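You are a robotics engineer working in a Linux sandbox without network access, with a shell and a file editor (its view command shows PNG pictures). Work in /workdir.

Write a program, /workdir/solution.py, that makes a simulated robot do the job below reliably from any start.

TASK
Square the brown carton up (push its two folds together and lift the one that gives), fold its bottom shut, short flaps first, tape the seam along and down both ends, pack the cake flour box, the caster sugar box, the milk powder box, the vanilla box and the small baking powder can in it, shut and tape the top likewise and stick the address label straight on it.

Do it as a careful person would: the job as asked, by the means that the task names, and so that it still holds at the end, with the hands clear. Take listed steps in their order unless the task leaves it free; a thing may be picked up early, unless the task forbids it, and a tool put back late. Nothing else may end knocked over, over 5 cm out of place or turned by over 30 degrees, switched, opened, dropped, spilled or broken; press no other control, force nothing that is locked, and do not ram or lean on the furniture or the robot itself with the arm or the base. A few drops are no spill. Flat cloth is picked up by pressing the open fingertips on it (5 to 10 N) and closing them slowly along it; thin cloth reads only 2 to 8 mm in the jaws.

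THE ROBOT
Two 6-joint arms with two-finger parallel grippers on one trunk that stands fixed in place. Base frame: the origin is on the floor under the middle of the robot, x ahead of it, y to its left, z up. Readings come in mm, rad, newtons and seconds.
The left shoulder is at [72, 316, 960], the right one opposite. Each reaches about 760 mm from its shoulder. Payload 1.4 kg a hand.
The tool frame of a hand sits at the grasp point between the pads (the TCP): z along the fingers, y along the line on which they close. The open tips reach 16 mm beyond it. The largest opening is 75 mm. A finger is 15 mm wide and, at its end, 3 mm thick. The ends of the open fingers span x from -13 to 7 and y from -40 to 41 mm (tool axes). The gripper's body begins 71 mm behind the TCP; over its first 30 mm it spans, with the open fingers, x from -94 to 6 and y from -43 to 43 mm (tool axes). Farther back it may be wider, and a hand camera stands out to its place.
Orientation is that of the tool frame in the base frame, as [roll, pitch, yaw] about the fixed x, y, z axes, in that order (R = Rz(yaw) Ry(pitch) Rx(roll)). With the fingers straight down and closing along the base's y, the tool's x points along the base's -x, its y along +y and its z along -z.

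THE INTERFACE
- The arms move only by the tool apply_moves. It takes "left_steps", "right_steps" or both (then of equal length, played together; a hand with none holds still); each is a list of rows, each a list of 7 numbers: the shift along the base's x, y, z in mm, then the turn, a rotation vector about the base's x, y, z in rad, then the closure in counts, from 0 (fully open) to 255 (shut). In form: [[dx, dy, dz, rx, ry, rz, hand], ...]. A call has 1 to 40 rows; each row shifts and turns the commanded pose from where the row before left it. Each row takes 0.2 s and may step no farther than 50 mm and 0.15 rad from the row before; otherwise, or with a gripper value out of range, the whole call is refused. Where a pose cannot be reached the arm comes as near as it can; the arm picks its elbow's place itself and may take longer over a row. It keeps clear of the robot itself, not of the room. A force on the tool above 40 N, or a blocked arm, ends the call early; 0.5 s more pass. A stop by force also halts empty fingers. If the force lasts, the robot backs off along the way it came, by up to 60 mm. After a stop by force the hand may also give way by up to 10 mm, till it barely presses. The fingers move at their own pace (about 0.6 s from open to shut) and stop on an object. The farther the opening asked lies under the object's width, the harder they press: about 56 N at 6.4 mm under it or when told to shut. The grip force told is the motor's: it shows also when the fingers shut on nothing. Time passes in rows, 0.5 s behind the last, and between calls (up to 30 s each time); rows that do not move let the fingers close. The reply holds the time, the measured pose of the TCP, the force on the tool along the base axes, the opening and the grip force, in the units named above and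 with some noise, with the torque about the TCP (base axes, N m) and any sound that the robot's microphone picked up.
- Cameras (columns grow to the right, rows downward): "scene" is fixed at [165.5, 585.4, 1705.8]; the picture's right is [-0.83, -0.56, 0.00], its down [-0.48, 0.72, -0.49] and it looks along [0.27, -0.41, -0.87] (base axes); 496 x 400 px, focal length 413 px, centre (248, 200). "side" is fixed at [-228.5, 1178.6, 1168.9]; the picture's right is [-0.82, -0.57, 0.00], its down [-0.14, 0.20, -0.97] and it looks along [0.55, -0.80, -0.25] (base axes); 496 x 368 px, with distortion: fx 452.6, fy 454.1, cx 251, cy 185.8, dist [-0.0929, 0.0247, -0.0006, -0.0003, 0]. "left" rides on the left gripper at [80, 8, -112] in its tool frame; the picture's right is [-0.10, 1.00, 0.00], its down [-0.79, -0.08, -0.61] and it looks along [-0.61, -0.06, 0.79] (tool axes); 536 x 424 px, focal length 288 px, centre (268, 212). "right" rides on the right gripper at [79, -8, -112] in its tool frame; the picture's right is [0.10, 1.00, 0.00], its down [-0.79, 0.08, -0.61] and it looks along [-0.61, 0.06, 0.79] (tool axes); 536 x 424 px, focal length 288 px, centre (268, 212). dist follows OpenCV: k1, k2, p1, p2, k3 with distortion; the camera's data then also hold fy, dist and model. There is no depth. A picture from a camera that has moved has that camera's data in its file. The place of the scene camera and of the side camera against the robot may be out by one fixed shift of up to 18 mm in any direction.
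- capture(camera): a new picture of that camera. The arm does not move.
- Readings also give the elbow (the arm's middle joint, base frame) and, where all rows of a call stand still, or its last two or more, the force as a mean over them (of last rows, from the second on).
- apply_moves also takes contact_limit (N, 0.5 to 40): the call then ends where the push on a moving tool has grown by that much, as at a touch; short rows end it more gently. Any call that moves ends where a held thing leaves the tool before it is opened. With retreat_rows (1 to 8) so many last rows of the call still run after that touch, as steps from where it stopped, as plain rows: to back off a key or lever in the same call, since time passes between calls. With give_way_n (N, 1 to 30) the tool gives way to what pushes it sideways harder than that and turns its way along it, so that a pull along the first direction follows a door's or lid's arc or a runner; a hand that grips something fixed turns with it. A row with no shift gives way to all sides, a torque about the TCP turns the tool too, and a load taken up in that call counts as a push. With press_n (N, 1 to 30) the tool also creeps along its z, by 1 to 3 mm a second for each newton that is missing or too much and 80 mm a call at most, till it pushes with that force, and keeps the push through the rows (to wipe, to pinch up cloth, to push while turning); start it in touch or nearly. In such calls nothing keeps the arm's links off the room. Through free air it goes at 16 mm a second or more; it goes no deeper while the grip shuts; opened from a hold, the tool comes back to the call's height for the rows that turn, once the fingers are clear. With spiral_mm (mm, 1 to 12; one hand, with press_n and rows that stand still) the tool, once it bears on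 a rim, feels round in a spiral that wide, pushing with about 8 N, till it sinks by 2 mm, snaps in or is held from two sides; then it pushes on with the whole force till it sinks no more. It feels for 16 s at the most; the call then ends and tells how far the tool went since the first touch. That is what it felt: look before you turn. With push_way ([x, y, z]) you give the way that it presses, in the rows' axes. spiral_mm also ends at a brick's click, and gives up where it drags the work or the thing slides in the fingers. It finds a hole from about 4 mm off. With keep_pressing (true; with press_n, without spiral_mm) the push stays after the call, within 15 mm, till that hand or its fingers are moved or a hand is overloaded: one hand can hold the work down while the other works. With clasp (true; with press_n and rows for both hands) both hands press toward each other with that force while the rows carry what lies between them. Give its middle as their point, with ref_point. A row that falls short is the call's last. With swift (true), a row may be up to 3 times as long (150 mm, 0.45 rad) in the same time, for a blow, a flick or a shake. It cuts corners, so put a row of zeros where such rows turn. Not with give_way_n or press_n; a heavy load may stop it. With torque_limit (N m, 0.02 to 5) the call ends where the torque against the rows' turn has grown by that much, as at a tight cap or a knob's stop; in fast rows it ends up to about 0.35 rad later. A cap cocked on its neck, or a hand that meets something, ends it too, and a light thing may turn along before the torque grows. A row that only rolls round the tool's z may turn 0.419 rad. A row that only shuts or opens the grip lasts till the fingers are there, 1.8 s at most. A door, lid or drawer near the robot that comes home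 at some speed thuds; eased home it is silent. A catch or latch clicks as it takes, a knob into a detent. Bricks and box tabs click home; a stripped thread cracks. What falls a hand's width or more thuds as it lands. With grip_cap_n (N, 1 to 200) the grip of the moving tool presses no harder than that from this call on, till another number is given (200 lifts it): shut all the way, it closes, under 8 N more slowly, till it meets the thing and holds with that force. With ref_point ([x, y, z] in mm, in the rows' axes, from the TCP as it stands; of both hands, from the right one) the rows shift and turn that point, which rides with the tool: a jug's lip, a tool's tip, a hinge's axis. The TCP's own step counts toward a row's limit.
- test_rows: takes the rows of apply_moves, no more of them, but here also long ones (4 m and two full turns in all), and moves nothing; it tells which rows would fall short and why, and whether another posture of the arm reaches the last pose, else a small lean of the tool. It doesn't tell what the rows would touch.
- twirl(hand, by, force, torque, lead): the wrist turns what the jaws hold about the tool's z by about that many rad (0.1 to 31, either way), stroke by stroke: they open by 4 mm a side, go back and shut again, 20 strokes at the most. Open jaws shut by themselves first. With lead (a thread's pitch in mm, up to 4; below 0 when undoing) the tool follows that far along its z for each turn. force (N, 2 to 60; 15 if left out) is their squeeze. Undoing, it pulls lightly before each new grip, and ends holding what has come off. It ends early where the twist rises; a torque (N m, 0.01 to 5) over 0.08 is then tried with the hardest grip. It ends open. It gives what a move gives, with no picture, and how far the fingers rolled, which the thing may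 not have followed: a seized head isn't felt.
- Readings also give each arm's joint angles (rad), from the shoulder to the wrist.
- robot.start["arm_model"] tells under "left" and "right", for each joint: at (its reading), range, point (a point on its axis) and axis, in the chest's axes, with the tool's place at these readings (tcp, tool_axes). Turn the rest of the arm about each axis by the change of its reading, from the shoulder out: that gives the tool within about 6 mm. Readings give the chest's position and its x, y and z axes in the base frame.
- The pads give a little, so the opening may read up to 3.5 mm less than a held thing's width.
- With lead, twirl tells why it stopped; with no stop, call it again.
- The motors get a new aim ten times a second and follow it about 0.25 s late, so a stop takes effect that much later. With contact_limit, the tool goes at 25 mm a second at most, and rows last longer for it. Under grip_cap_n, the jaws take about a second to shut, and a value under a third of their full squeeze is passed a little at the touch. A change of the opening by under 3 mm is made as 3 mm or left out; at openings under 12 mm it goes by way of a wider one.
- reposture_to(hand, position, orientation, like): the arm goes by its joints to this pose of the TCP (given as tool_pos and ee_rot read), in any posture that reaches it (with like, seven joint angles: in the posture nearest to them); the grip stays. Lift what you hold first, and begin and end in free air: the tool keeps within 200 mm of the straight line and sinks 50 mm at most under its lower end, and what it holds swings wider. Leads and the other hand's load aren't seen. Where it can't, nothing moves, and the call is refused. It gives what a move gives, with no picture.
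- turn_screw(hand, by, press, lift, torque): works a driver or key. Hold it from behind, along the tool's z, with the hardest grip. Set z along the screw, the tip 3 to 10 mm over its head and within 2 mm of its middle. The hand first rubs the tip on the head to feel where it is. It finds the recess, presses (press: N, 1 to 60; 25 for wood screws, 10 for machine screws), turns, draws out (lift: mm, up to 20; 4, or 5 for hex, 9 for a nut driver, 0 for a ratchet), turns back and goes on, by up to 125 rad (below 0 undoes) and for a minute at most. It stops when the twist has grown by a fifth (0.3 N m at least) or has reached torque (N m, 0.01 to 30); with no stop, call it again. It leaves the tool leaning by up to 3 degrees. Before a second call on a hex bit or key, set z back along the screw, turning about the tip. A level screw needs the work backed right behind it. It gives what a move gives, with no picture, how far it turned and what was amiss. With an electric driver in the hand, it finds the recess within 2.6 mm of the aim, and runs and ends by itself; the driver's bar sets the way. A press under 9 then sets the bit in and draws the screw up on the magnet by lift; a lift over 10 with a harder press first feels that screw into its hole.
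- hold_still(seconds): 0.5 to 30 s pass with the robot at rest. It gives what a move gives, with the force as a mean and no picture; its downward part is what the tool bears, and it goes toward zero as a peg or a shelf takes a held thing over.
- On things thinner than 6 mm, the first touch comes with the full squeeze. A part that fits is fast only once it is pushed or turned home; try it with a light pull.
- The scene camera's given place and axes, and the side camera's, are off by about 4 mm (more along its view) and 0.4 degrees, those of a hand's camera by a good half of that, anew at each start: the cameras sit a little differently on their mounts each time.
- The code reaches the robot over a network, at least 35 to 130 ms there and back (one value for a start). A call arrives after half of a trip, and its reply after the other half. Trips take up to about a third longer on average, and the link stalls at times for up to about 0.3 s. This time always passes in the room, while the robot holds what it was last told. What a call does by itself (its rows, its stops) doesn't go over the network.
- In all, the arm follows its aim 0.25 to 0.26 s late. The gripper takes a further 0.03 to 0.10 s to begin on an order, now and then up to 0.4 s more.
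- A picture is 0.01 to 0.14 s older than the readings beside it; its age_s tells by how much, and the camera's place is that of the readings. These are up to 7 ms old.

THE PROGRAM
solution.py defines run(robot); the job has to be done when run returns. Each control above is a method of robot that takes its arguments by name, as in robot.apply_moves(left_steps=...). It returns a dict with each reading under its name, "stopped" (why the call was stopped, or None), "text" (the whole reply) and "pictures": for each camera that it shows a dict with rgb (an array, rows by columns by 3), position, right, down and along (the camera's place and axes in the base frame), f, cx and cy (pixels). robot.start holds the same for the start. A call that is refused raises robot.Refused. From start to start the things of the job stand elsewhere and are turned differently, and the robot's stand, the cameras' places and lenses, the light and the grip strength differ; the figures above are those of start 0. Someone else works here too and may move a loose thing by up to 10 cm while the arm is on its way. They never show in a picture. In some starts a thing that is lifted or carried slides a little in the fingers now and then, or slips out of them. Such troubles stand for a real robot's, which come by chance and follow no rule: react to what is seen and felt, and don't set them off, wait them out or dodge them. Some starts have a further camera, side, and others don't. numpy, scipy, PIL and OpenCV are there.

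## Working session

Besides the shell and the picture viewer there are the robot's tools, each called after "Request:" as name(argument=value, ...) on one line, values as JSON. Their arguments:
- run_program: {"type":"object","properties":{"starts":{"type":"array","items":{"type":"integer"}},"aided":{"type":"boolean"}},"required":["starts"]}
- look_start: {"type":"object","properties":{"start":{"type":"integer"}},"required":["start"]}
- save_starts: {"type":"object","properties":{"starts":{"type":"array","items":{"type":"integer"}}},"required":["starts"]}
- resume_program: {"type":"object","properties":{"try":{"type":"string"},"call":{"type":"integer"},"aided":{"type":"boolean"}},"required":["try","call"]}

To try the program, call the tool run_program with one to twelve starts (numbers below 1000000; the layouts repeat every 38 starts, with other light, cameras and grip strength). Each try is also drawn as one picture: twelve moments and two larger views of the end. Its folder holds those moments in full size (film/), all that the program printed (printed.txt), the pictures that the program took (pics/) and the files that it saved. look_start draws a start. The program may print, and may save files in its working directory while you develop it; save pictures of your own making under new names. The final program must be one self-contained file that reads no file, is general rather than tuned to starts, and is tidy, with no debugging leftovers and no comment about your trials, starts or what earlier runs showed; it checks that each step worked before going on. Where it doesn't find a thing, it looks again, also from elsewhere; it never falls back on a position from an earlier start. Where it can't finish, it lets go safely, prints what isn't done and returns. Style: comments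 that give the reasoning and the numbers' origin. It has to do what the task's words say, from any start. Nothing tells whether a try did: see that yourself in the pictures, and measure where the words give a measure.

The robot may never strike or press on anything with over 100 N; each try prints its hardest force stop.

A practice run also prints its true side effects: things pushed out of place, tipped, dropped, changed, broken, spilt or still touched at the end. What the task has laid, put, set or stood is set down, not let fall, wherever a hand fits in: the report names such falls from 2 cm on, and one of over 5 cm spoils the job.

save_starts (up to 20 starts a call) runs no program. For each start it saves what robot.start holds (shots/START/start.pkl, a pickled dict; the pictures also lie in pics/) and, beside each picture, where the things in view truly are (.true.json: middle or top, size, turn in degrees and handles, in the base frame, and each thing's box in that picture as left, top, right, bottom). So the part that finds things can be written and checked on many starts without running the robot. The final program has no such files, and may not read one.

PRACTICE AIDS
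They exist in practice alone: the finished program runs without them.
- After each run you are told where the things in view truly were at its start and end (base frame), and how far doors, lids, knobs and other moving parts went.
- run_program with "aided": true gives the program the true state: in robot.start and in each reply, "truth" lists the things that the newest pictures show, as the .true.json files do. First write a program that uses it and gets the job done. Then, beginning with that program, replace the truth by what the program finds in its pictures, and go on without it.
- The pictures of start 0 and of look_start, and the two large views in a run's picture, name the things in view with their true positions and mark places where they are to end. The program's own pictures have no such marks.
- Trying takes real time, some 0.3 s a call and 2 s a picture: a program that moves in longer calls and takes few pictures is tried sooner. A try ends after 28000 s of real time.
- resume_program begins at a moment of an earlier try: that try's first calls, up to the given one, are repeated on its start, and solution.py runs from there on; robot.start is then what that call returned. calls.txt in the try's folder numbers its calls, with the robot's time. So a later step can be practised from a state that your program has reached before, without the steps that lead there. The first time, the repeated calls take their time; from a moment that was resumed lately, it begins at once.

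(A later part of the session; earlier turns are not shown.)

```bash
cd /workdir && cat src/l_pack.py src/k_move.py
```

```text
# ----------------------------------------------------------------------------------------------
# Packing. The hand is 200 mm long with its camera, so the flaps are first bent out of its way.
# ----------------------------------------------------------------------------------------------
def spreading(carton, hand, tilt, angle, gap=0.0, height=0.0, force=0.0):
    """The left fingertip inside the far flap, the right one inside the near flap."""
    wall = FAR if hand == LEFT else NEAR
    (crease, way, _), inward = carton.flap(wall, angle), -carton.wall(wall)[1]
    R = rot(cross(Z, inward), -10) @ from_the_end(hand, carton.along, tilt)
    return *touching(crease + 52 * way + gap * inward + height * Z, inward, R), -force * inward


SPREAD = {hand: Work(lambda carton, tilt, hand=hand: [{hand: spreading(carton, hand, tilt, 0, 15, 45)}, {hand: spreading(carton, hand, tilt, -22)}],
                     (33, 40)) for hand in SIDE}
SPLAY = Work(lambda carton, *tilts: [{hand: shifted(short_flap_splay(carton, hand, angle, tilt, gap), height * Z) for hand, tilt in zip(SIDE, tilts)}
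                                     for angle, gap, height in ((0, 20, 45), (-52, 0, 0))], (12, 24), (26, 38, 14))
OPENING = [*SPREAD.values(), SPLAY]


def spread_long_flaps(job):
    """Leaning in ever so little, they would jam the short flaps."""
    arrange(job, SPREAD.values(), [SPLAY, *packing(job, SLOTS)])
    carton, tilts = job.carton, {hand: job.choose(SPREAD[hand])[0] for hand in SIDE}

    def stage(angle, *more):
        return {hand: spreading(carton, hand, tilts[hand], angle, *more) for hand in SIDE}

    for arm in job.arm.values():
        arm.grip, arm.touch = SHUT, TIP
    job.approach({hand: pose[:2] for hand, pose in stage(None, 15, 45).items()})
    job.lead_both(stage(None, 15), stage(None, 6), stage(-22, 0, 0, 6), speed=60, wait=2)
    job.pause(CREEP / 2)
    job.lead_both(stage(None, 4), stage(None, 8, 45), speed=70)
    job.locate(CARTON, carton.folded(near=-8, far=-8))
    require(max(job.carton.flaps[UP, NEAR], job.carton.flaps[UP, FAR]) < 1, "a long flap still leans in")


def splay_short_flaps(job):
    """To their stop at 45 degrees, from where they come back to 35. That takes some 6 N."""
    arrange(job, [SPLAY], packing(job, SLOTS))
    carton, tilts = job.carton, dict(zip(SIDE, job.choose(SPLAY)))

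    def stage(angle, gap=0.0, height=0.0, force=0.0):
        return {hand: (*shifted(short_flap_splay(carton, hand, angle, tilts[hand], gap), height * Z), force * carton.flap(hand, angle)[2])
                for hand in SIDE}

    job.approach({hand: pose[:2] for hand, pose in stage(None, 20, 45).items()})
    first = min(carton.flaps[UP, hand] for hand in SIDE)
    job.lead_both(stage(None, 16), stage(None), *(stage(first + share * (-52 - first), force=7 * share) for share in np.linspace(0.2, 1, 5)),
                  speed=70, wait=2)
    job.pause(CREEP / 2)
    job.lead_both(stage(-40, force=2), stage(-25), stage(-25, 25, 30), speed=90)
    job.locate(CARTON, carton.folded(left=-34, right=-34))
    require(max(job.carton.flaps[UP, hand] for hand in SIDE) < -14, "a short flap is still in the way")


# Where the goods go, in this order: along the seam, away from the robot, and over the carton's floor.
# The boxes lie lengthwise in two rows with room for a finger between them; the can stands on the flour.
# The long boxes go to the left end, for there the hand's camera must stay back from the flap.
SLOTS = {FLOUR: (46, 36, 0), SUGAR: (44, -37, 0), MILK: (-45, -40, 0), VANILLA: (-56, 40, 0), CAN: (20, 38, 40)}
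GOODS_GRIP = 16     # N: twenty times the heaviest box's weight, and gentle on card


def size_of(name):
    return GOODS[name].bulk[0].size


def slot(carton, name, lean=0.0):
    """A good in its place; leant, its top tips toward the carton's middle and it stands on its inner edge."""
    (along, away, height), size = SLOTS[name], size_of(name)
    middle = carton.p + along * carton.along + away * carton.away + (height + size[2] / 2 + CARD - HIGH / 2) * Z
    edge, tip = np.sign(away) * size[1] / 2 * carton.away + size[2] / 2 * Z, rot(carton.along, -np.sign(away) * lean)
    return GOODS[name].at(middle - edge + tip @ edge, tip @ np.column_stack([carton.along, -carton.away, Z]))


def goods_grasp(good, pitch, offset, depth=17.0):
    """Across the good's width, the tips so deep; pitched, so that the hand's body rises clear of the right flap."""
    return good.p + good.R @ vec(offset, 0, good.bulk[0].size[2] / 2 + 16 - depth), good.R @ rot(Y, pitch) @ frame(-Z, x=X)


def lowering(carton, name, lean, grasp, heights):
    """The hand so high over a good's place. At the top, the wrist's range asks for a pitch of 25 degrees."""
    good, heights = slot(carton, name, lean), np.minimum(heights, 185 - SLOTS[name][2])
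    (p, R), more = goods_grasp(good, *grasp), max(25 - grasp[0], 0)
    return [(p + height * good.R[:, 2], rot(good.R[:, 1], more * max(height - 25, 0) / 160) @ R) for height in heights]


# The grasps, as pitch and offset, with which the hand's camera clears the left flap and its fingers the right one.
GRASPS = {FLOUR: ((0, -11), (5, -22), (10, -30)), SUGAR: ((0, -11), (5, -20), (10, -28)),
          MILK: ((25, 0), (20, 14), (15, 22), (30, -8)), VANILLA: ((25, 11), (30, 4), (20, 22)), CAN: ((10, 0), (0, 0), (15, 0))}


def picking(good, pitch, offset, turn, cant):
    """Poses at a good, and before and over it. A hand that is canted sideways reaches farther; the good then tips into line."""
    good = good.changed(vec(0, 0, 0, 0, 0, turn))
    pose, tip = goods_grasp(good, pitch, offset), rot(good.R[:, 0], cant)
    grasp = with_point(pose[0] + pose[1] @ TIP, tip @ pose[1])
    return grasp, shifted(grasp, 32 * tip[:, 2]), shifted(grasp, 42 * tip[:, 2] + 15 * Z)


def best_picking(job, name, pitch, offset, beside):
    """The room that is left at best, and for that the turn of the hand, its cant, and the spare opening of the jaws."""
    def room(turn, cant, spare):
        stages = [{LEFT: pose, **beside} for pose in picking(job.things[name], pitch, offset, turn, cant)]
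        return min(EASY, job.ease(stages, (name, "tray", "table"), size_of(name)[1] + spare))

    choices = product(range(0, 360, 20 if name == CAN else 180), (0, -7, 7, -14, 14, -20, 20), (22, 14))
    return max(((room(*choice), *choice) for choice in choices), key=lambda c: c[0] - abs(c[2]) / 4 + c[3] / 4)


def packing(job, names):
    """Lowering these goods into the carton, and fetching them from beside its splayed flaps."""
    def works(name):
        turn, cant = best_picking(job, name, *GRASPS[name][0], {})[1:3]
        poses = picking(job.things[name], *GRASPS[name][0], turn, cant)
        return (Work(lambda carton, grasp: [{LEFT: pose} for pose in lowering(carton, name, 12, grasp, (0, 80, 185))], GRASPS[name]),
                Work(lambda carton: [{LEFT: pose, CARTON: carton.folded(left=-38, near=-10, far=-10)} for pose in poses],
                     touches=(*GOODS, "tray", "table"), slack=np.inf))

    return [work for name in names for work in works(name)]


def way_in(job, name):
    """The lean, the grasp's pitch and offset, and the picking that keep the hand farthest from all else."""
    # Flaps and walls are thickened outward, so that a finger that pokes through one shows as deep in it.
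    panels = job.carton.boxes()
    boxes = [Box(panel.p + 38 * panel.R[:, 1], panel.R, panel.size + 76 * Y) for panel in panels[:4] + panels[8:]]
    boxes += [box for packed in job.packed for box in slot(job.carton, packed).boxes()]
    pickings = {grasp: best_picking(job, name, *grasp, {CARTON: job.carton}) for grasp in GRASPS[name]}

    def score(lean, grasp):
        poses = lowering(job.carton, name, lean, grasp, (0, 25, 50, 80, 110, 185))
        gap = min(gaps(arm_balls(LEFT, joints_for(LEFT, *pose)[0], size_of(name)[1] + 6), boxes).min() for pose in poses[:-1])
        reach = min(job.arm[LEFT].room(pose) for pose in poses)
        return min(gap, 8) + 2 * min(pickings[grasp][0], ENOUGH) + 300 * min(reach, 0.05) - 0.05 * lean - 0.1 * abs(grasp[1])

    lean, grasp = max(product((8, 11, 14), pickings), key=lambda choice: score(*choice))
    return lean, *grasp, *pickings[grasp][1:]


def has_good(job, name):
    return abs(job.arm[LEFT].width + 1 - size_of(name)[1]) < 4


def let_go_of(job, name):
    arm, wider = job.arm[LEFT], jaws(max(size_of(name)[1] + 9, job.arm[LEFT].width + 6))
    arm.held, arm.load = None, (0.0, 0 * Z)
    job.grip({LEFT: wider}, wait=3)
    job.grip({LEFT: wider}, wait=1, grip_cap_n=200)


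def stow(job, name, lean, grasp):
    """Lower the good in the hand into its place. If the carton has been moved meanwhile, the other hand looks for it."""
    try:
        job.approach({LEFT: lowering(job.carton, name, lean, grasp, [185])[0]})
    except Trouble:
        if job.doubted is not job.carton:
            raise
        job.travel({LEFT: PARKED[LEFT]})
        job.locate(CARTON)
        job.approach({LEFT: lowering(job.carton, name, lean, grasp, [185])[0]})
    require(has_good(job, name), "it slipped out of the fingers")
    low, down = lowering(job.carton, name, lean, grasp, (25, -1))
    job.lead(LEFT, low, speed=90, wait=1)
    job.settle(LEFT, tries=1)
    job.lead(LEFT, down, speed=40, wait=1)


def lies_inside(job, name):
    """Look down into the carton, along its seam."""
    carton, views = job.carton, []
    swing = azimuth(carton.along) - job.bearing(LEFT, carton.p)
    for more, turns in ((0, range(-12, 13, 4)), (-15, range(0, 180, 10))):
        views += job.pictures(carton.p - 20 * Z, [LEFT], swing + more, 340, 65)
        shifts = grid(24, 24, 6) if more == 0 else grid(150, 150, 6)
        good, sure = found(slot(carton, name), views, bulk_of(job.things, name), shifts, turns)
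        if sure >= SURE and carton.encloses(good.p):
            job.packed.append(name)
            job.forget(name)
            return True
    return False


def pack(job, name):
    waiting = [other for other in SLOTS if other not in job.packed]
    arrange(job, packing(job, [name]), packing(job, waiting[1:]))
    arm, size, good = job.arm[LEFT], size_of(name), job.things[name]
    lean, pitch, offset, turn, cant, spare = way_in(job, name)
    grasp, before, over = picking(good, pitch, offset, turn, cant)
    depth = 17 + size[1] / 2 * sind(abs(cant))
    held = Box(*hold_of(good, goods_grasp(good, pitch, offset, depth)), size)
    arm.grip, arm.touch = jaws(size[1] + spare), 0 * Z
    job.approach({LEFT: over}, name)
    job.lead(LEFT, before, wait=1)
    job.settle(LEFT, tries=2)
    job.lead(LEFT, grasp, speed=60, wait=1)
    try:
        job.grip({LEFT: SHUT}, wait=6, grip_cap_n=GOODS_GRIP)
        require(has_good(job, name), "the fingers missed it")
        # The goods weigh about as much as water does, less two fifths.
        arm.held, arm.load = np.column_stack([held.corners(), np.full(8, 4)]), (size.prod() / 170000, held.p)
        del job.room.things[name]
        job.lead(LEFT, before, over, speed=100)
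        stow(job, name, lean, (pitch, offset, depth))
    except Trouble:
        if has_good(job, name):
            job.withdraw()
            job.travel({LEFT: over})
            job.lead(LEFT, before, grasp, speed=60, wait=2)
        elif arm.held is not None:
            good = job.under_hand(LEFT, good, (held.p, held.R))
        let_go_of(job, name)
        job.note(name, good)
        raise
    let_go_of(job, name)
    job.note(name, slot(job.carton, name))
    job.lead(LEFT, *lowering(job.carton, name, lean, (pitch, offset, depth), [175]), speed=100)
    job.locate(CARTON)
    require(lies_inside(job, name), "it does not show in the carton")


def pack_goods(job):
    def look_for(name):
        good = job.things[name]
        if not (job.locate(CARTON).encloses(good.p, 40) and lies_inside(job, name)):
            job.locate(name, good, good.changed(vec(0, 0, 0, 0, 0, 90)), hands=[LEFT])

    job.attempt("spread the long flaps", lambda: spread_long_flaps(job))
    job.attempt("splay the short flaps", lambda: splay_short_flaps(job))
    for name in SLOTS:
        job.attempt(f"pack the {name}", lambda: pack(job, name), lambda: look_for(name), lambda: name in job.packed)
# ----------------------------------------------------------------------------------------------
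# Moving the erect carton with two fingertips: sliding it, turning it round, and turning it over.
# ----------------------------------------------------------------------------------------------
POKE_TURNS = [pointing(tilt, toward, roll) for tilt in range(0, 61, 15) for toward in range(0, 360 if tilt else 1, 30) for roll in range(0, 360, 30)]


def pokes(job, hand, spots):
    """The smoothest run of poses that keeps a fingertip on the spots (point, normal, carton), for as many as can be reached."""
    fixed, layers, total, last = job.room.boxes(but=(CARTON,)), [], None, None
    for p, normal, carton in spots:
        options, boxes = [], fixed + carton.boxes()
        for pose in (touching(p, normal, R) for R in POKE_TURNS if R[:, 2] @ normal < 0.1):
            q, room = joints_for(hand, *pose, job.arm[hand].offset)
            if room > 0.1 and (last is None or np.linalg.norm(last - q * JOINT_LEVER, axis=1).min() < 260):
                # The farther from the touch, the more room is asked for.
                balls = arm_balls(hand, q, 0)
                far = np.linalg.norm(balls[:, :3] - p, axis=1)
                gap = gaps((balls + np.outer(np.minimum(0.12 * far, 16), (0, 0, 0, 1)))[far > 26], boxes).min()
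                if gap > 0 and job.arm[hand].room(shifted(pose, 22 * normal)) > 0.02:
                    options.append((pose, q * JOINT_LEVER, 60 * max(0, 0.4 - room) + 6 * max(0, 4 - gap)))
        if not options:
            break
        poses, postures, costs = zip(*options)
        sums = np.zeros((len(poses), 1)) if last is None else total + (cdist(postures, last) / 20) ** 2
        total, last = sums.min(1) + costs, np.array(postures)
        layers.append((poses, sums.argmin(1)))
    way, k = [], layers and total.argmin()
    for poses, before in reversed(layers):
        way.insert(0, poses[k])
        k = before[k]
    return way


def clasping(job, states, spot):
    """Take the carton through these states between two opposite fingertips; spot(carton) is the right one's (point, normal).

    Returns for how many states the arms' reach lasts, and the function that does it. A squeeze of 7 N
    holds against the table's friction on the full carton, which is some 3 N.
    """
    spots = {RIGHT: [(*spot(state), state) for state in states]}
    spots[LEFT] = [(state.p + (p - state.p) * [-1, -1, 1], -normal, state) for p, normal, state in spots[RIGHT]]
    ways = {hand: pokes(job, hand, spots[hand]) for hand in SIDE}
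    count = min(map(len, ways.values()))

    def stage(k, gap, squeeze=0.0):
        return {hand: (*shifted(ways[hand][k], gap * spots[hand][k][1]), -squeeze * spots[hand][k][1]) for hand in SIDE}

    def act():
        for arm in job.arm.values():
            arm.grip, arm.touch = SHUT, TIP
        job.approach({hand: pose[:2] for hand, pose in stage(0, 20).items()})
        job.lead_both(stage(0, -4), speed=40, wait=1)
        job.lead_both(*(stage(k, -4, 7) for k in range(count)), speed=60, wait=2)
        job.lead_both(stage(count - 1, 0), stage(count - 1, 22), speed=50)
        job.locate(CARTON, states[count - 1])

    return count, act


def on_the_way(carton, goal, turn):
    shares = np.linspace(0, 1, int(abs(turn) / 16) + 3)
    return [carton.put(*(carton.p + share * (goal.p - carton.p))[:2], azimuth(carton.along) + share * turn) for share in shares]


def slide_carton(job, goal):
    """Clasp it by the middles of its end walls, or lower down where the flaps overhang them, and drag it."""
    states = on_the_way(job.carton, goal, azimuth(goal.along) - azimuth(job.carton.along))
    plans = [clasping(job, states, lambda state: (state.p - (LONG / 2 + CARD) * state.along + height * Z, -state.along))
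             for height in (5, -15, -30)]
    count, act = max(plans, key=lambda plan: plan[0])
    require(count > 1, "the fingers cannot get at the carton's ends")
    act()


def turning_stroke(job, goal, most):
    """Clasp two opposite walls and turn the carton anticlockwise; 10 mm off their middles the squeeze itself helps."""
    carton, plans = job.carton, []
    for wall in WALLS:
        def spot(state, wall=wall):
            middle, normal, _, _ = state.wall(wall)
            return middle + CARD * normal + 10 * cross(Z, normal) + 20 * Z, normal

        # The right fingertip can follow its wall from the side near the robot round to the far side.
        start = azimuth(carton.wall(wall)[1])
        turn = min(most, -35 - start)
        if start > -168 and turn > 5:
            states = on_the_way(carton, goal, turn)
            count, act = clasping(job, states, spot)
            plans.append((turn * (count - 1) / (len(states) - 1), act))
    turn, act = max(plans, key=lambda plan: plan[0], default=(0, None))
    require(turn > 5, "the fingers cannot get at the carton's walls")
    act()


def turn_round(job, goal):
    """Turn the carton anticlockwise till it stands as the goal does, with its ends swapped."""
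    def missing():
        return (azimuth(goal.along) + 180 - azimuth(job.carton.along) + 45) % 360 - 45

    for _ in range(6):
        if missing() < 9:
            return job.note(CARTON, job.carton.ends_swapped())
        job.attempt("turn the carton round", lambda: turning_stroke(job, goal, missing()), done=lambda: missing() < 9)
    raise Trouble("could not turn the carton round")


def arrange(job, works, later=(), headings=HEADINGS):
    """See to it that the carton stands square, where these works can be done, and if it can be the later ones too."""
    for _ in range(2):
        carton = job.carton
        if not job.suits(works, carton):
            goal = job.standing_place(works, later, carton, headings)
            elsewhere = distance(goal.pose, carton.pose) > 10
            if elsewhere and carton.firm:
                slide_carton(job, goal)
            elif elsewhere:
                carry(job, works, later)
        # Pushed at its ends, a carton that is more than 7 degrees out of square folds up.
        if not job.carton.firm and abs(job.carton.skew - 90) > 5:
            handle(job, SHEAR, job.carton)


def pivot_of(carton):
    """Where the carton is to hang: 41 mm from its middle toward the open end, which is 30 mm beyond its centre of gravity.

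    Bottom up, it has to begin tipping while it still rests on the table, else it breaks loose late and swings wildly.
    For that the pivot lies 20 mm aside: the carton's 1.2 N then outdo the fingertips' friction of about 15 N mm.
    """
    return carton.p - 41 * carton.taped[0] * (carton.R[:, 2] + 0.49 * carton.stands * carton.away)


def pivot_stages(carton, tilts, places):
    """The fingertips on the end walls, at each (away from the pivot, height over the table, gap)."""
    under = pivot_of(carton) * [1, 1, 0] + TABLE * Z
    return [{hand: end_clasp(hand, under + away * carton.away + height * Z, carton.along, gap, tilt) for hand, tilt in zip(SIDE, tilts)}
            for away, height, gap in places]


# Its corners lie up to 137 mm from the pivot. It hangs 30 degrees short of upright, and is rolled the rest on the table.
HANGING = 152
ROLLING_OFF = ((-55, HANGING), (-52, 142), (-20, 124), (0, 97))
CLASP_TILTS = ((20, 34), (20, 45), (34, 34), (10, 45))
CLASP = Work(lambda carton, tilts: pivot_stages(carton.but(taped=(UP,)), tilts, ((0, 80, 24), (15, HANGING, 0))), CLASP_TILTS)
UNCLASP = Work(lambda carton, tilts: pivot_stages(carton, tilts, ((*ROLLING_OFF[0], 0), (*ROLLING_OFF[-1], 24))), CLASP_TILTS)


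def rolled(carton, angle):
    """With its taped end turned so far away from the robot, from straight up."""
    R = rot(carton.along, angle) @ np.column_stack([carton.along, -carton.away, Z])
    carton = (carton if UP in carton.taped else carton.faces_swapped()).at(carton.p, R).resting()
    return carton.faces_swapped() if angle == 180 else carton


def find_rolled(job):
    """Upright and bottom up, the carton has the same outline; the tape on top tells them apart."""
    carton = job.locate(CARTON, job.carton, *(rolled(job.carton, angle) for angle in (180, 90, -90)))
    if carton.stands:
        seam = rolled(carton, 0).top + np.outer(range(-90, 91, 15), carton.along)
        bottom_up = tape_on(job.pictures(carton.p + 20 * Z, SIDE), seam, carton.away, Z).mean() > 0.6
        if bottom_up != (UP in carton.taped):
            job.locate(CARTON, rolled(carton, 0 if bottom_up else 180))


def turn_over(job):
    """Lifted by two fingertips, the carton tips over between them by itself, whether it stands bottom up or lies on a side."""
    arrange(job, [CLASP])
    carton = job.carton
    goal = job.standing_place([UNCLASP], [*OPENING, *packing(job, SLOTS)], rolled(carton, 180), range(100, 131, 5))
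    (tilts,) = job.choose(Work(lambda state, tilts: CLASP.stages(state, tilts) + UNCLASP.stages(goal, tilts), CLASP_TILTS))
    # From its side it hangs straight, so it is set down with no more roll than the way it came asks for.
    way = 1 if carton.stands else 0.4 * np.sign(carton.R[:, 2] @ carton.away)
    low = pivot_of(carton)[2] - TABLE

    def stage(state, away, height, gap=-3.0, squeeze=5.0):
        poses, = pivot_stages(state, tilts, [(way * away, height, gap)])
        return {hand: (*pose, squeeze * (0.12 * Z - SIDE[hand] * state.along)) for hand, pose in poses.items()}

    for arm in job.arm.values():
        arm.grip, arm.touch = SHUT, TIP
    job.approach({hand: pose[:2] for hand, pose in stage(carton, 0, low, 24).items()})
    job.lead_both(stage(carton, 0, low, -5, 0), speed=40, wait=1)
    job.lead_both(stage(carton, 0, low), speed=40, wait=2)
    job.lead_both(stage(carton, 15, low + 12), stage(carton, 15, 115), speed=30)
    # Slowly while its corners pass under the pivot, for little damps the swing.
    job.lead_both(stage(carton, 15, HANGING), speed=10, wait=4)
    job.note(CARTON, goal)
    job.lead_both(stage(goal, *ROLLING_OFF[0]), speed=40, wait=3)
    job.lead_both(*(stage(goal, *place) for place in ROLLING_OFF[1:]), speed=25, wait=2)
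    job.lead_both(*(stage(goal, *ROLLING_OFF[-1], gap, 0) for gap in (0, 25)), speed=50)
    find_rolled(job)
    require(UP not in job.carton.taped, "the carton did not tip over")
```

```bash
cd /workdir && cat src/i_shut.py src/j_tape.py
```

```text
# ----------------------------------------------------------------------------------------------
# Folding an end shut. Each flap is creased beyond its place and held, since it springs back.
# ----------------------------------------------------------------------------------------------
SHORT_TILTS = {LEFT: (22, 10, 34), RIGHT: (26, 36, 46)}
FLAT_ENOUGH = 84    # a long flap jams against the side of a short one that stands up more than this


def backstop(carton, hand, tilt, gap):
    """The fingertip on its end wall, just under the crease."""
    return short_flap_push(carton, hand, 0, tilt, gap, -14)


def short_flap_work(hand):
    def stages(carton, tilt):
        pushes = [short_flap_push(carton, hand, angle, tilt) for angle in (-10, 45, 90, 120, 160)]
        return [{hand: pose} for pose in (backstop(carton, hand, tilt, 15), *pushes)]

    return Work(stages, SHORT_TILTS[hand])


SHORT_FLAP = {hand: short_flap_work(hand) for hand in SIDE}


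def ready_for_short_flaps(job):
    arrange(job, SHORT_FLAP.values(), shutting(job))
    for arm in job.arm.values():
        arm.grip, arm.touch = SHUT, TIP
    return job.carton, {hand: job.choose(SHORT_FLAP[hand])[0] for hand in SIDE}


def bend_short_flap(job, hand):
    """A fresh crease takes 3 N, and less than 1 N slides the carton: the other hand backs it.

    The flap is pushed down a little as well, or the two pushes would tip the carton.
    """
    (carton, tilts), other = ready_for_short_flaps(job), OTHER[hand]
    first, inward = carton.flaps[UP, hand], -SIDE[hand] * carton.along

    def stage(angle, gap=0.0, force=0.0):
        return {hand: (*short_flap_push(carton, hand, angle, tilts[hand], gap, 61), force * (inward - 0.25 * Z)),
                other: (*backstop(carton, other, tilts[other], gap), -0.9 * force * inward)}

    job.approach({either: pose[:2] for either, pose in stage(first, 24).items()})
    job.lead_both(stage(first, -2), speed=70, wait=1)
    job.lead_both(*(stage(first + more, -2, force) for more, force in ((3, 2), (6, 4.5), (16, 5), (28, 5), (45, 3.5), (65, 1.5), (85, 0))),
                  speed=50, wait=5)
    job.lead_both(stage(60), stage(35, 6), stage(25, 30), speed=90)
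    job.locate(CARTON, carton.folded(**{hand: 35}))
    require(bent(job.carton, hand), "the flap did not keep its crease")


def bent(carton, hand):
    return carton.flaps[UP, hand] > 15


def fold_short_flaps(job, deep):
    """Once both are bent they are pushed on together, so that the pushes cancel."""
    carton, tilts = ready_for_short_flaps(job)

    def stage(angles, gap=0.0):
        return {hand: short_flap_push(carton, hand, angle, tilts[hand], gap) for hand, angle in zip(SIDE, np.broadcast_to(angles, 2))}

    first = [carton.flaps[UP, hand] for hand in SIDE]
    job.approach(stage(first, 22))
    job.lead_both(*map(stage, np.linspace(first, [deep, deep], 8)), speed=90, wait=2)
    job.pause(CREEP)
    rest = 0.55 * deep
    job.lead_both(*map(stage, np.linspace(deep, rest - 10, 5)[1:]), stage(rest - 10, 30), speed=90)
    carton = job.locate(CARTON, carton.folded(left=rest, right=rest))
    require(min(carton.flaps[UP, hand] for hand in SIDE) > 52, "a short flap is not folded")


def end_pinch(carton, wall, angle):
    """The left jaws round a long flap's end: turned about the seam, they bend it without pushing the carton."""
    return flap_pinch(carton, wall, angle, 76 if wall == NEAR else 79, 98, 55)


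# The far flap cannot go as far as the near one, for the hand would meet that.
CREASED_TO = {NEAR: (74, 70, 66), FAR: (54, 50, 46)}


def creasing(wall):
    def stages(carton, most):
        first = carton.flaps[UP, wall]
        return [{LEFT: backed(end_pinch(carton, wall, angle), by)}
                for angle, by in ((first, 50), (first, 0), (0.6 * most, 50), (0.5 * most, 0), (most, 0))]

    return Work(stages, CREASED_TO[wall])


CREASE = {wall: creasing(wall) for wall in (NEAR, FAR)}


def short_flap_hold(carton, twist, lean, height):
    """The right hand's sloping side across both short flaps, out of the near flap's way."""
    return sole_down(carton.top + 31 * carton.away + height * Z, rot(Z, twist) @ carton.away, lean)


HOLD_SHORT_FLAPS = Work(lambda carton, lean, twist: [{RIGHT: short_flap_hold(carton, twist, lean, height)} for height in (-6, 80)],
                        (10, 15), (88, 80, 96))


def crease(job, wall):
    flaps = job.carton.flaps
    # Over the goods the short flaps cannot be creased enough to stay down: the right hand holds them.
    hold = max(flaps[UP, NEAR], flaps[UP, FAR]) < 20 and min(flaps[UP, hand] for hand in SIDE) < FLAT_ENOUGH
    arrange(job, [CREASE[wall]] + [HOLD_SHORT_FLAPS] * int(hold), [CREASE[FAR], FLATTEN, *TAPING])
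    carton, arm, (most,) = job.carton, job.arm[LEFT], job.choose(CREASE[wall])
    first, rest = carton.flaps[UP, wall], 0.58 * most
    goals = {LEFT: backed(end_pinch(carton, wall, first), 48)}
    if hold:
        lean, twist = job.choose(HOLD_SHORT_FLAPS)
        job.arm[RIGHT].grip, job.arm[RIGHT].touch = SHUT, SOLE
        job.approach({RIGHT: short_flap_hold(carton, twist, lean, 62)})
        job.lead(RIGHT, short_flap_hold(carton, twist, lean, 35), (*short_flap_hold(carton, twist, lean, -6), -4 * Z), speed=60, wait=1)
        job.note(CARTON, carton.folded(left=90, right=90))
        goals[RIGHT] = job.arm[RIGHT].aim
    arm.grip, arm.touch = jaws(32), 0 * Z
    job.approach(goals, still=(RIGHT,))
    job.lead(LEFT, end_pinch(carton, wall, first), speed=70, wait=1)
    job.grip({LEFT: SHUT}, wait=5)
    require(1 < arm.width < 6, "the fingers missed the flap")
    # Pressing down with 5 N keeps the carton on the table.
    angles = np.linspace(first, most, 9)
    job.lead(LEFT, *((*end_pinch(carton, wall, angle), -5 * Z) for angle in angles[:5]), speed=60, wait=int(hold))
    if hold:
        job.lead(RIGHT, (*short_flap_hold(carton, twist, lean, 10), 0 * Z), short_flap_hold(carton, twist, lean, 80), speed=100)
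        job.travel({RIGHT: PARKED[RIGHT]})
    job.lead(LEFT, *(end_pinch(carton, wall, angle) for angle in angles[5:]), speed=60, wait=1)
    job.pause(CREEP / 2)
    job.lead(LEFT, end_pinch(carton, wall, (most + rest) / 2), (*end_pinch(carton, wall, rest), 0 * Z), speed=70)
    job.grip({LEFT: jaws(30)}, wait=3)
    job.lead(LEFT, backed(end_pinch(carton, wall, rest), 50))
    job.locate(CARTON, job.carton.folded(**{wall: 0.5 * most}))
    require(creased(job.carton, wall), "the flap did not keep its crease")


def creased(carton, wall):
    """Pressed from above, two flaps that both stand steeper than some 30 degrees lock under the hand."""
    return carton.flaps[UP, wall] > (33 if wall == NEAR else 16)


def long_flap_press(carton, twist, height, aside=0.0):
    """The left hand's sloping side across the edges of both long flaps."""
    return sole_down(carton.top + 55 * carton.along + aside * carton.away + height * Z, rot(Z, twist) @ carton.away, 15)


FLATTEN = Work(lambda carton, twist: [{LEFT: long_flap_press(carton, twist, height)} for height in (0, 90)], (15, 5, 25))


def flatten(job):
    """Press both long flaps right down, so that they spring back no farther than the jaws can span."""
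    arrange(job, [FLATTEN], TAPING)
    carton, arm, (twist,) = job.carton, job.arm[LEFT], job.choose(FLATTEN)
    near, far = carton.flaps[UP, NEAR], carton.flaps[UP, FAR]
    first, second = FLAP * cosd(min(near, far)), FLAP * cosd(max(near, far))
    # The hand follows the arc of the edge that it meets first; else friction would drag the carton along.
    aside = FLAP * (sind(near) - sind(far))
    arm.grip, arm.touch = SHUT, SOLE
    job.approach({LEFT: long_flap_press(carton, twist, first + 22, aside)})
    job.lead(LEFT, (*long_flap_press(carton, twist, first - 6, aside), -Z), speed=40, wait=1)
    job.lead(LEFT, *((*long_flap_press(carton, twist, height), -force * Z)
                     for height, force in ((second - 8, 8), (min(36, second - 16), 13), (0, 13))), speed=25, wait=1)
    job.pause(CREEP)
    job.lead(LEFT, *((*long_flap_press(carton, twist, height), -force * Z) for height, force in ((25, 3), (45, 0), (75, 0))), speed=70)
    job.locate(CARTON, carton.folded(near=50, far=50, left=88, right=88))
    require(flattened(job.carton), "the long flaps stand up too far")


def flattened(carton):
    return carton.flaps[UP, NEAR] + carton.flaps[UP, FAR] > 80 and min(carton.flaps[UP, NEAR], carton.flaps[UP, FAR]) > 36


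def shutting(job):
    """All that is done to an end, for which one place is best."""
    return [*SHORT_FLAP.values(), *CREASE.values(), FLATTEN, *TAPING] + [HOLD_SHORT_FLAPS] * bool(job.packed)


def fold_shut(job, deep):
    """Short flaps first, bent in to deep degrees, then the long ones."""
    for hand in SIDE:
        job.attempt("bend a short flap", lambda: bend_short_flap(job, hand), done=lambda: bent(job.carton, hand))
    job.attempt("fold the short flaps", lambda: fold_short_flaps(job, deep))
    # The near flap comes up once more, in case folding the far one has pushed it back.
    for wall in (NEAR, FAR, NEAR):
        if not creased(job.carton, wall):
            job.attempt("fold a long flap", lambda: crease(job, wall), done=lambda: creased(job.carton, wall))
    job.attempt("press the long flaps down", lambda: flatten(job), done=lambda: flattened(job.carton))
# ----------------------------------------------------------------------------------------------
# Taping. The left hand holds the carton while the gun comes up the right end and along the seam.
# The left end is out of the gun's reach, so the carton is turned round for a second strip.
# ----------------------------------------------------------------------------------------------
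GUN_WEIGHT = 4.3    # N, as the arm reads it; it acts 10 mm ahead of the gun's middle
GUN_BALLS = np.vstack([rod(HANDLE - 62 * X, HANDLE + 58 * X, 16, 6), rod(ROLL, ROLL, 60, 1), rod((100, -30, 0), (100, -30, 0), 32, 1),
                       rod(ROLLER - 16 * Z, ROLLER + 16 * Z, 14, 3)])
GUN_JAWS = 50


def has_gun(arm):
    """Its handle reads 22 mm."""
    return 18 < arm.width < 25


def grip_gun(job, grasp):
    arm = job.arm[RIGHT]
    arm.grip = jaws(GUN_JAWS)
    job.approach({RIGHT: shifted(grasp, 70 * Z)}, TAPE_GUN)
    job.lead(RIGHT, shifted(grasp, 30 * Z), wait=1)
    job.settle(RIGHT, tries=2)
    job.lead(RIGHT, grasp, speed=80, wait=1)
    job.grip({RIGHT: SHUT}, wait=5)
    require(has_gun(arm), "the fingers missed the gun's handle")


def release_gun(job, gun):
    job.grip({RIGHT: jaws(GUN_JAWS)}, wait=3)
    job.arm[RIGHT].held = None
    job.shift(RIGHT, 80 * Z)
    return job.locate(TAPE_GUN, gun, hands=[RIGHT])


def gun_slide(gun, goal):
    """The gun's places on its way to the goal, turning about the roll."""
    turn, start, end = azimuth(gun.R.T @ goal.R[:, 0]), gun.p + gun.R @ ROLL, goal.p + goal.R @ ROLL
    places = [(start + share * (end - start), rot(Z, share * turn) @ gun.R) for share in np.linspace(0, 1, 7)]
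    return [gun.at(roll - R @ ROLL, R) for roll, R in places]


def gun_work(grasps, *choices, enough=EASY):
    """The hand at, and over, each of the poses that grasps(gun, *choice) gives."""
    return Work(lambda *choice: [{RIGHT: shifted(grasp, height * Z)} for grasp in grasps(*choice) for height in (0, 72)],
                *choices, touches=(TAPE_GUN, "board", "table"), width=GUN_JAWS, enough=enough)


TAKING_GUN = gun_work(lambda gun: [gun_grasp(gun)])


def slide_gun(job, goal):
    """A slanted hand tips the gun a little, so it is slanted only if it cannot reach it otherwise."""
    gun = job.things[TAPE_GUN]
    slant = job.choose(gun_work(lambda start, *slant: [gun_pivot_grasp(place, *slant) for place in (start, goal)],
                                (0, 12, -12, 22), (10, 25), enough=0), gun)
    grip_gun(job, gun_pivot_grasp(gun, *slant))
    job.lead(RIGHT, *(gun_pivot_grasp(place, *slant) for place in gun_slide(gun, goal)[1:]), speed=80, wait=2)
    require(gun_lies_at(release_gun(job, goal), goal), "the gun did not come along")


def gun_lies_at(gun, goal):
    return np.linalg.norm((gun.p - goal.p)[:2]) < 18 and abs(azimuth(gun.R.T @ goal.R[:, 0])) < 8


def move_gun(job, why, goal):
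    job.attempt(why, lambda: slide_gun(job, goal), lambda: find_gun(job), lambda: gun_lies_at(job.things[TAPE_GUN], goal))


def gun_resting_place(job):
    """As the gun lies, the wrist cannot take it the way round that taping needs: turn it, and well out of the carton's way."""
    gun, board, places = job.gun_home, job.things["board"], []
    for turn, ahead, right in product(range(-30, -76, -5), range(-30, 91, 15), range(0, 81, 10)):
        R = rot(Z, turn) @ gun.R
        goal = gun.at(gun.p + gun.R @ (ROLL + vec(ahead, -right, 0)) - R @ ROLL, R)
        way = np.vstack([carried(GUN_BALLS, *place.pose) for place in gun_slide(gun, goal)[2:]])
        on_board = np.abs((goal.p + R @ ROLLER - board.p) @ board.R)[:2] < (165, 135)
        if on_board.all() and job.room.clearance(way, but=(TAPE_GUN, CARTON, "board", "table")) > 6:
            places.append((goal, (170 - ahead - right) / 400 - turn / 1000))
    place = job.best_place([TAKING_GUN, gun_work(lambda goal: [gun_pivot_grasp(goal)])], places)
    require(place, "there is no room to turn the tape gun")
    return place


def have_gun(job, hold):
    arm, job.hold = job.arm[RIGHT], hold
    arm.load, arm.touch, arm.held = (GUN_WEIGHT, hold[0] + hold[1] @ (10 * X)), hold[0] + hold[1] @ ROLLER, carried(GUN_BALLS, *hold)


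def measure_hold(job):
    """The gun may slide or droop between the jaws. The hand's camera sees its roll, free of any error of the arm."""
    arm, (p, R) = job.arm[RIGHT], job.hold
    require(has_gun(arm), "the gun slipped out of the fingers")
    arm.held = None
    view = job.look(RIGHT)
    (view.p, view.R), view.doubt = hold_of(view, arm.pose()), ON_HAND
    for slips in ([(0, 0)], product((0, 10, 20, -10), (0, 10, 20, -10))):
        guesses = [GUN.at(rot(Y, -droop) @ p + slide * X, rot(Y, -droop) @ R) for slide, droop in slips]
        fits = [fitted(guess, (4, 1.5, 4, 1, 3, 0.3), [view], [], CLOSE_REACHES) for guess in guesses]
        gun, views = max(fits, key=lambda fit: merit(*fit, []))
        if merit(gun, views, []) > 0.33:
            return have_gun(job, gun.pose)
    have_gun(job, job.hold)


def take_gun(job):
    if not job.suits([TAKING_GUN], find_gun(job)):
        slide_gun(job, job.gun_rest)
    gun = job.things[TAPE_GUN]
    grip_gun(job, gun_grasp(gun))
    have_gun(job, hold_of(job.forget(TAPE_GUN), gun_grasp(gun)))
    job.shift(RIGHT, 70 * Z, speed=60, wait=2)
    measure_hold(job)


def put_gun_down(job):
    job.travel({RIGHT: shifted(holding(job.gun_rest, job.hold), 70 * Z)}, wait=1)
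    measure_hold(job)
    arm, pose = job.arm[RIGHT], holding(job.gun_rest, job.hold)
    job.lead(RIGHT, shifted(pose, 16 * Z), speed=80, wait=1)
    job.settle(RIGHT, tries=2)
    job.lead(RIGHT, shifted(pose, -2 * Z), speed=40, wait=1)
    arm.load = 0.0, 0 * Z
    job.lead(RIGHT, pose, speed=40, wait=1)
    release_gun(job, job.gun_rest)


def find_gun(job):
    """A gun that has slipped out lies under the hand, turned any way."""
    arm = job.arm[RIGHT]
    if arm.held is not None:
        arm.held, arm.load = None, (0.0, 0 * Z)
        job.note(TAPE_GUN, job.under_hand(RIGHT, job.gun_rest, job.hold))
    return job.locate(TAPE_GUN, *(job.things[TAPE_GUN].changed(vec(0, 0, 0, 0, 0, turn)) for turn in (0, 90, 180, 270)), hands=[RIGHT])


STRADDLE = Work(lambda carton, lean: [{LEFT: astride(carton, height, lean)} for height in (0, 70)], (35, 42))
# The roller's way, as (along the seam, over the top, rake): to the end wall, up it, and round the corner in
# the air, since it would leap off the corner; then onto the top, along it, and up till the tape is cut.
TO_WALL, ON_WALL, UP_WALL = (-150, -49, -35), (-125, -49, -35), (-125, -25, -35)
STRIP_START, STRIP_END = -89, 50
ROUND_CORNER = (-128, -23, -35), (-138, -4, -30), (-132, 22, -15), (STRIP_START, 25, 5)
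CUTTING = (STRIP_END, 12, 10), (STRIP_END, 46, 0), (STRIP_END - 12, 112, -20)
STRIP = Work(lambda carton: [{RIGHT: gun_grasp(gun_on(carton, *place))} for place in (TO_WALL, UP_WALL, *ROUND_CORNER[2:], *CUTTING[::2])],
             touches=(TAPE_GUN,), slack=-5)    # to bear the gun, the wrist is commanded 0.05 rad beyond its place
TAPING = [STRADDLE, STRIP]


def hold_shut(job):
    """A fingertip on each long flap, 55 mm from its crease; the jaws close as the flaps go down."""
    carton, arm, (lean,) = job.carton, job.arm[LEFT], job.choose(STRADDLE)
    rest = min((carton.flaps[UP, NEAR] + carton.flaps[UP, FAR]) / 2, 80)

    def stage(angle, force, above=0.0):
        return (*astride(carton, 55 * cosd(angle) + CARD * (sind(angle) - 1) + above, lean), -force * Z,
                jaws(2 * (FLAP - 55 * sind(angle) + CARD * cosd(angle))))

    arm.grip, arm.touch = OPEN, TOE
    job.approach({LEFT: stage(rest, 0, 34)[:2], RIGHT: job.arm[RIGHT].aim}, still=(RIGHT,))
    job.lead(LEFT, stage(rest, 0), speed=60, wait=1)
    job.lead(LEFT, *(stage(rest + share * (90 - rest), 14 * share * sind(rest + share * (90 - rest))) for share in np.linspace(0.2, 1, 5)),
             stage(90, 17), speed=30, wait=2)
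    job.note(CARTON, carton.folded(near=90, far=90, left=90, right=90))
    require(arm.point(TOE)[2] < carton.top[2] + 7, "the long flaps did not go down")


def rolling(job, place, aside, inward=0.0, down=0.0):
    """The waypoint that has the roller at this place, pressing toward the left end and down."""
    return *holding(gun_on(job.carton, *place, aside), job.hold), inward * job.carton.along - down * Z


def roller_offset(job):
    arm = job.arm[RIGHT]
    return arm.point(arm.touch) - job.carton.top


def roll_braced(job, waypoints, force, **options):
    """The left hand meets the gun's push on the end wall with a force that rises to this."""
    brace = [(*job.arm[LEFT].aim, -17 * Z - force * (k == len(waypoints)) * job.carton.along) for k in range(1, len(waypoints) + 1)]
    job.follow({RIGHT: waypoints, LEFT: brace}, **options)


def tape_up_wall(job):
    """The tape takes within 10 mm of the middle, and then rips off its roll audibly. Returns how far aside that was."""
    job.travel({RIGHT: rolling(job, TO_WALL, 0)[:2]}, wait=1)
    measure_hold(job)
    drift = 0.0
    for seam in (0, 0, -8, 8):
        aside, job.heard = seam - drift, ""
        job.lead(RIGHT, rolling(job, TO_WALL, aside))
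        job.settle(RIGHT, tries=2)
        # It takes on a wall from 4.5 N and on the top from 3 N; the joints' friction may swallow 3 N more.
        roll_braced(job, [rolling(job, ON_WALL, aside, force) for force in (0, 7.5)], 4, speed=40, wait=2)
        job.lead(RIGHT, rolling(job, UP_WALL, aside, 7.5, -0.5), speed=40, wait=1)
        if "rip" in job.heard:
            return seam
        drift = roller_offset(job) @ job.carton.away - aside
        roll_braced(job, [rolling(job, place, aside) for place in (UP_WALL, TO_WALL)], 0, speed=60)
    raise Trouble("the tape does not take on the end wall")


def tape_along_top(job, seam):
    left, right, aside, down = job.arm[LEFT], job.arm[RIGHT], seam, 8.0
    roll_braced(job, [rolling(job, place, aside) for place in ROUND_CORNER], 0, speed=60, wait=1)
    job.lead(RIGHT, rolling(job, (STRIP_START, 6, 5), aside), speed=40, wait=1)
    job.lead(RIGHT, rolling(job, (STRIP_START, 10, 5), aside, 0, down), speed=40, wait=2)
    for along in (-55, -15, STRIP_END):
        require(roller_offset(job)[2] > -4, "the roller ran off the top")
        if along == STRIP_END:
            # By now the tape holds the flaps, and the left hand is in the gun's way.
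            job.lead(LEFT, (*left.aim, 0 * Z), shifted(left.aim, 40 * (Z + job.carton.along)), speed=100)
            job.travel({LEFT: PARKED[LEFT]})
        aside -= 0.7 * (roller_offset(job) @ job.carton.away - seam)
        down = np.clip(down + 0.7 * (7 - GUN_WEIGHT - right.force[2]), 6, 13)
        job.lead(RIGHT, rolling(job, (along, 10, 10), aside, 1, down), speed=60, wait=2)
    job.lead(RIGHT, *(rolling(job, place, aside) for place in CUTTING), speed=100, wait=1)


def tape_on(views, points, across, normal):
    """For each point of a line on the card, whether there is tape: it is far less blue than the card 44 mm to either side."""
    shown = np.zeros(len(points), bool)
    for view in views:
        pixels = view.project(points[:, None] + np.outer((-14, -8, 8, 14, -48, -40, 40, 48), across))
        red, _, blue = np.moveaxis(cv2.remap(cv2.blur(view.rgb, (3, 3)), np.float32(pixels), None, cv2.INTER_LINEAR) + 10.0, -1, 0)
        blueness = np.log(blue / red)
        facing = unit(view.p - points[0]) @ normal > 0.2
        shown |= facing & view.shows(pixels).all(1) & (np.median(blueness[:, 4:], 1) - np.median(blueness[:, :4], 1) > 0.15)
    return shown


def check_strip(job):
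    """The strip is to run from 40 mm down the right end to beyond the middle of the top."""
    carton, views = job.locate(CARTON), []
    corner = carton.top - (LONG / 2 + CARD) * carton.along
    for swing, along in ((45, 85), (15, 45), (70, 120)):
        views += job.pictures(corner + along * carton.along - 10 * Z, [RIGHT], swing, 420)
        on_top = tape_on(views, corner + np.outer(range(10, 131, 10), carton.along), carton.away, Z)
        on_wall = tape_on(views, corner - np.outer(range(12, 41, 7), Z), carton.away, -carton.along)
        if on_top.all() and on_wall.all():
            break
    if on_top.mean() > 0.5:
        job.note(CARTON, carton.folded(**dict.fromkeys(WALLS, 90)).but(taped=(*carton.taped, UP)))
    require(on_top.all() and on_wall.all(), "the tape has not taken everywhere")


def tape_right_half(job, later):
    arrange(job, TAPING, later)
    take_gun(job)
    hold_shut(job)
    tape_along_top(job, tape_up_wall(job))
    put_gun_down(job)
    check_strip(job)


def tape_seam(job, later):
    def look_again():
        arm = job.arm[RIGHT]
        if arm.held is not None:
            (put_gun_down if has_gun(arm) else find_gun)(job)
        job.locate(CARTON)

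    job.attempt("tape the seam", lambda: tape_right_half(job, []), look_again, tries=5)
    turn_round(job, job.standing_place(TAPING, later, job.carton))
    job.attempt("tape the seam's other half", lambda: tape_right_half(job, later), look_again, tries=5)
```

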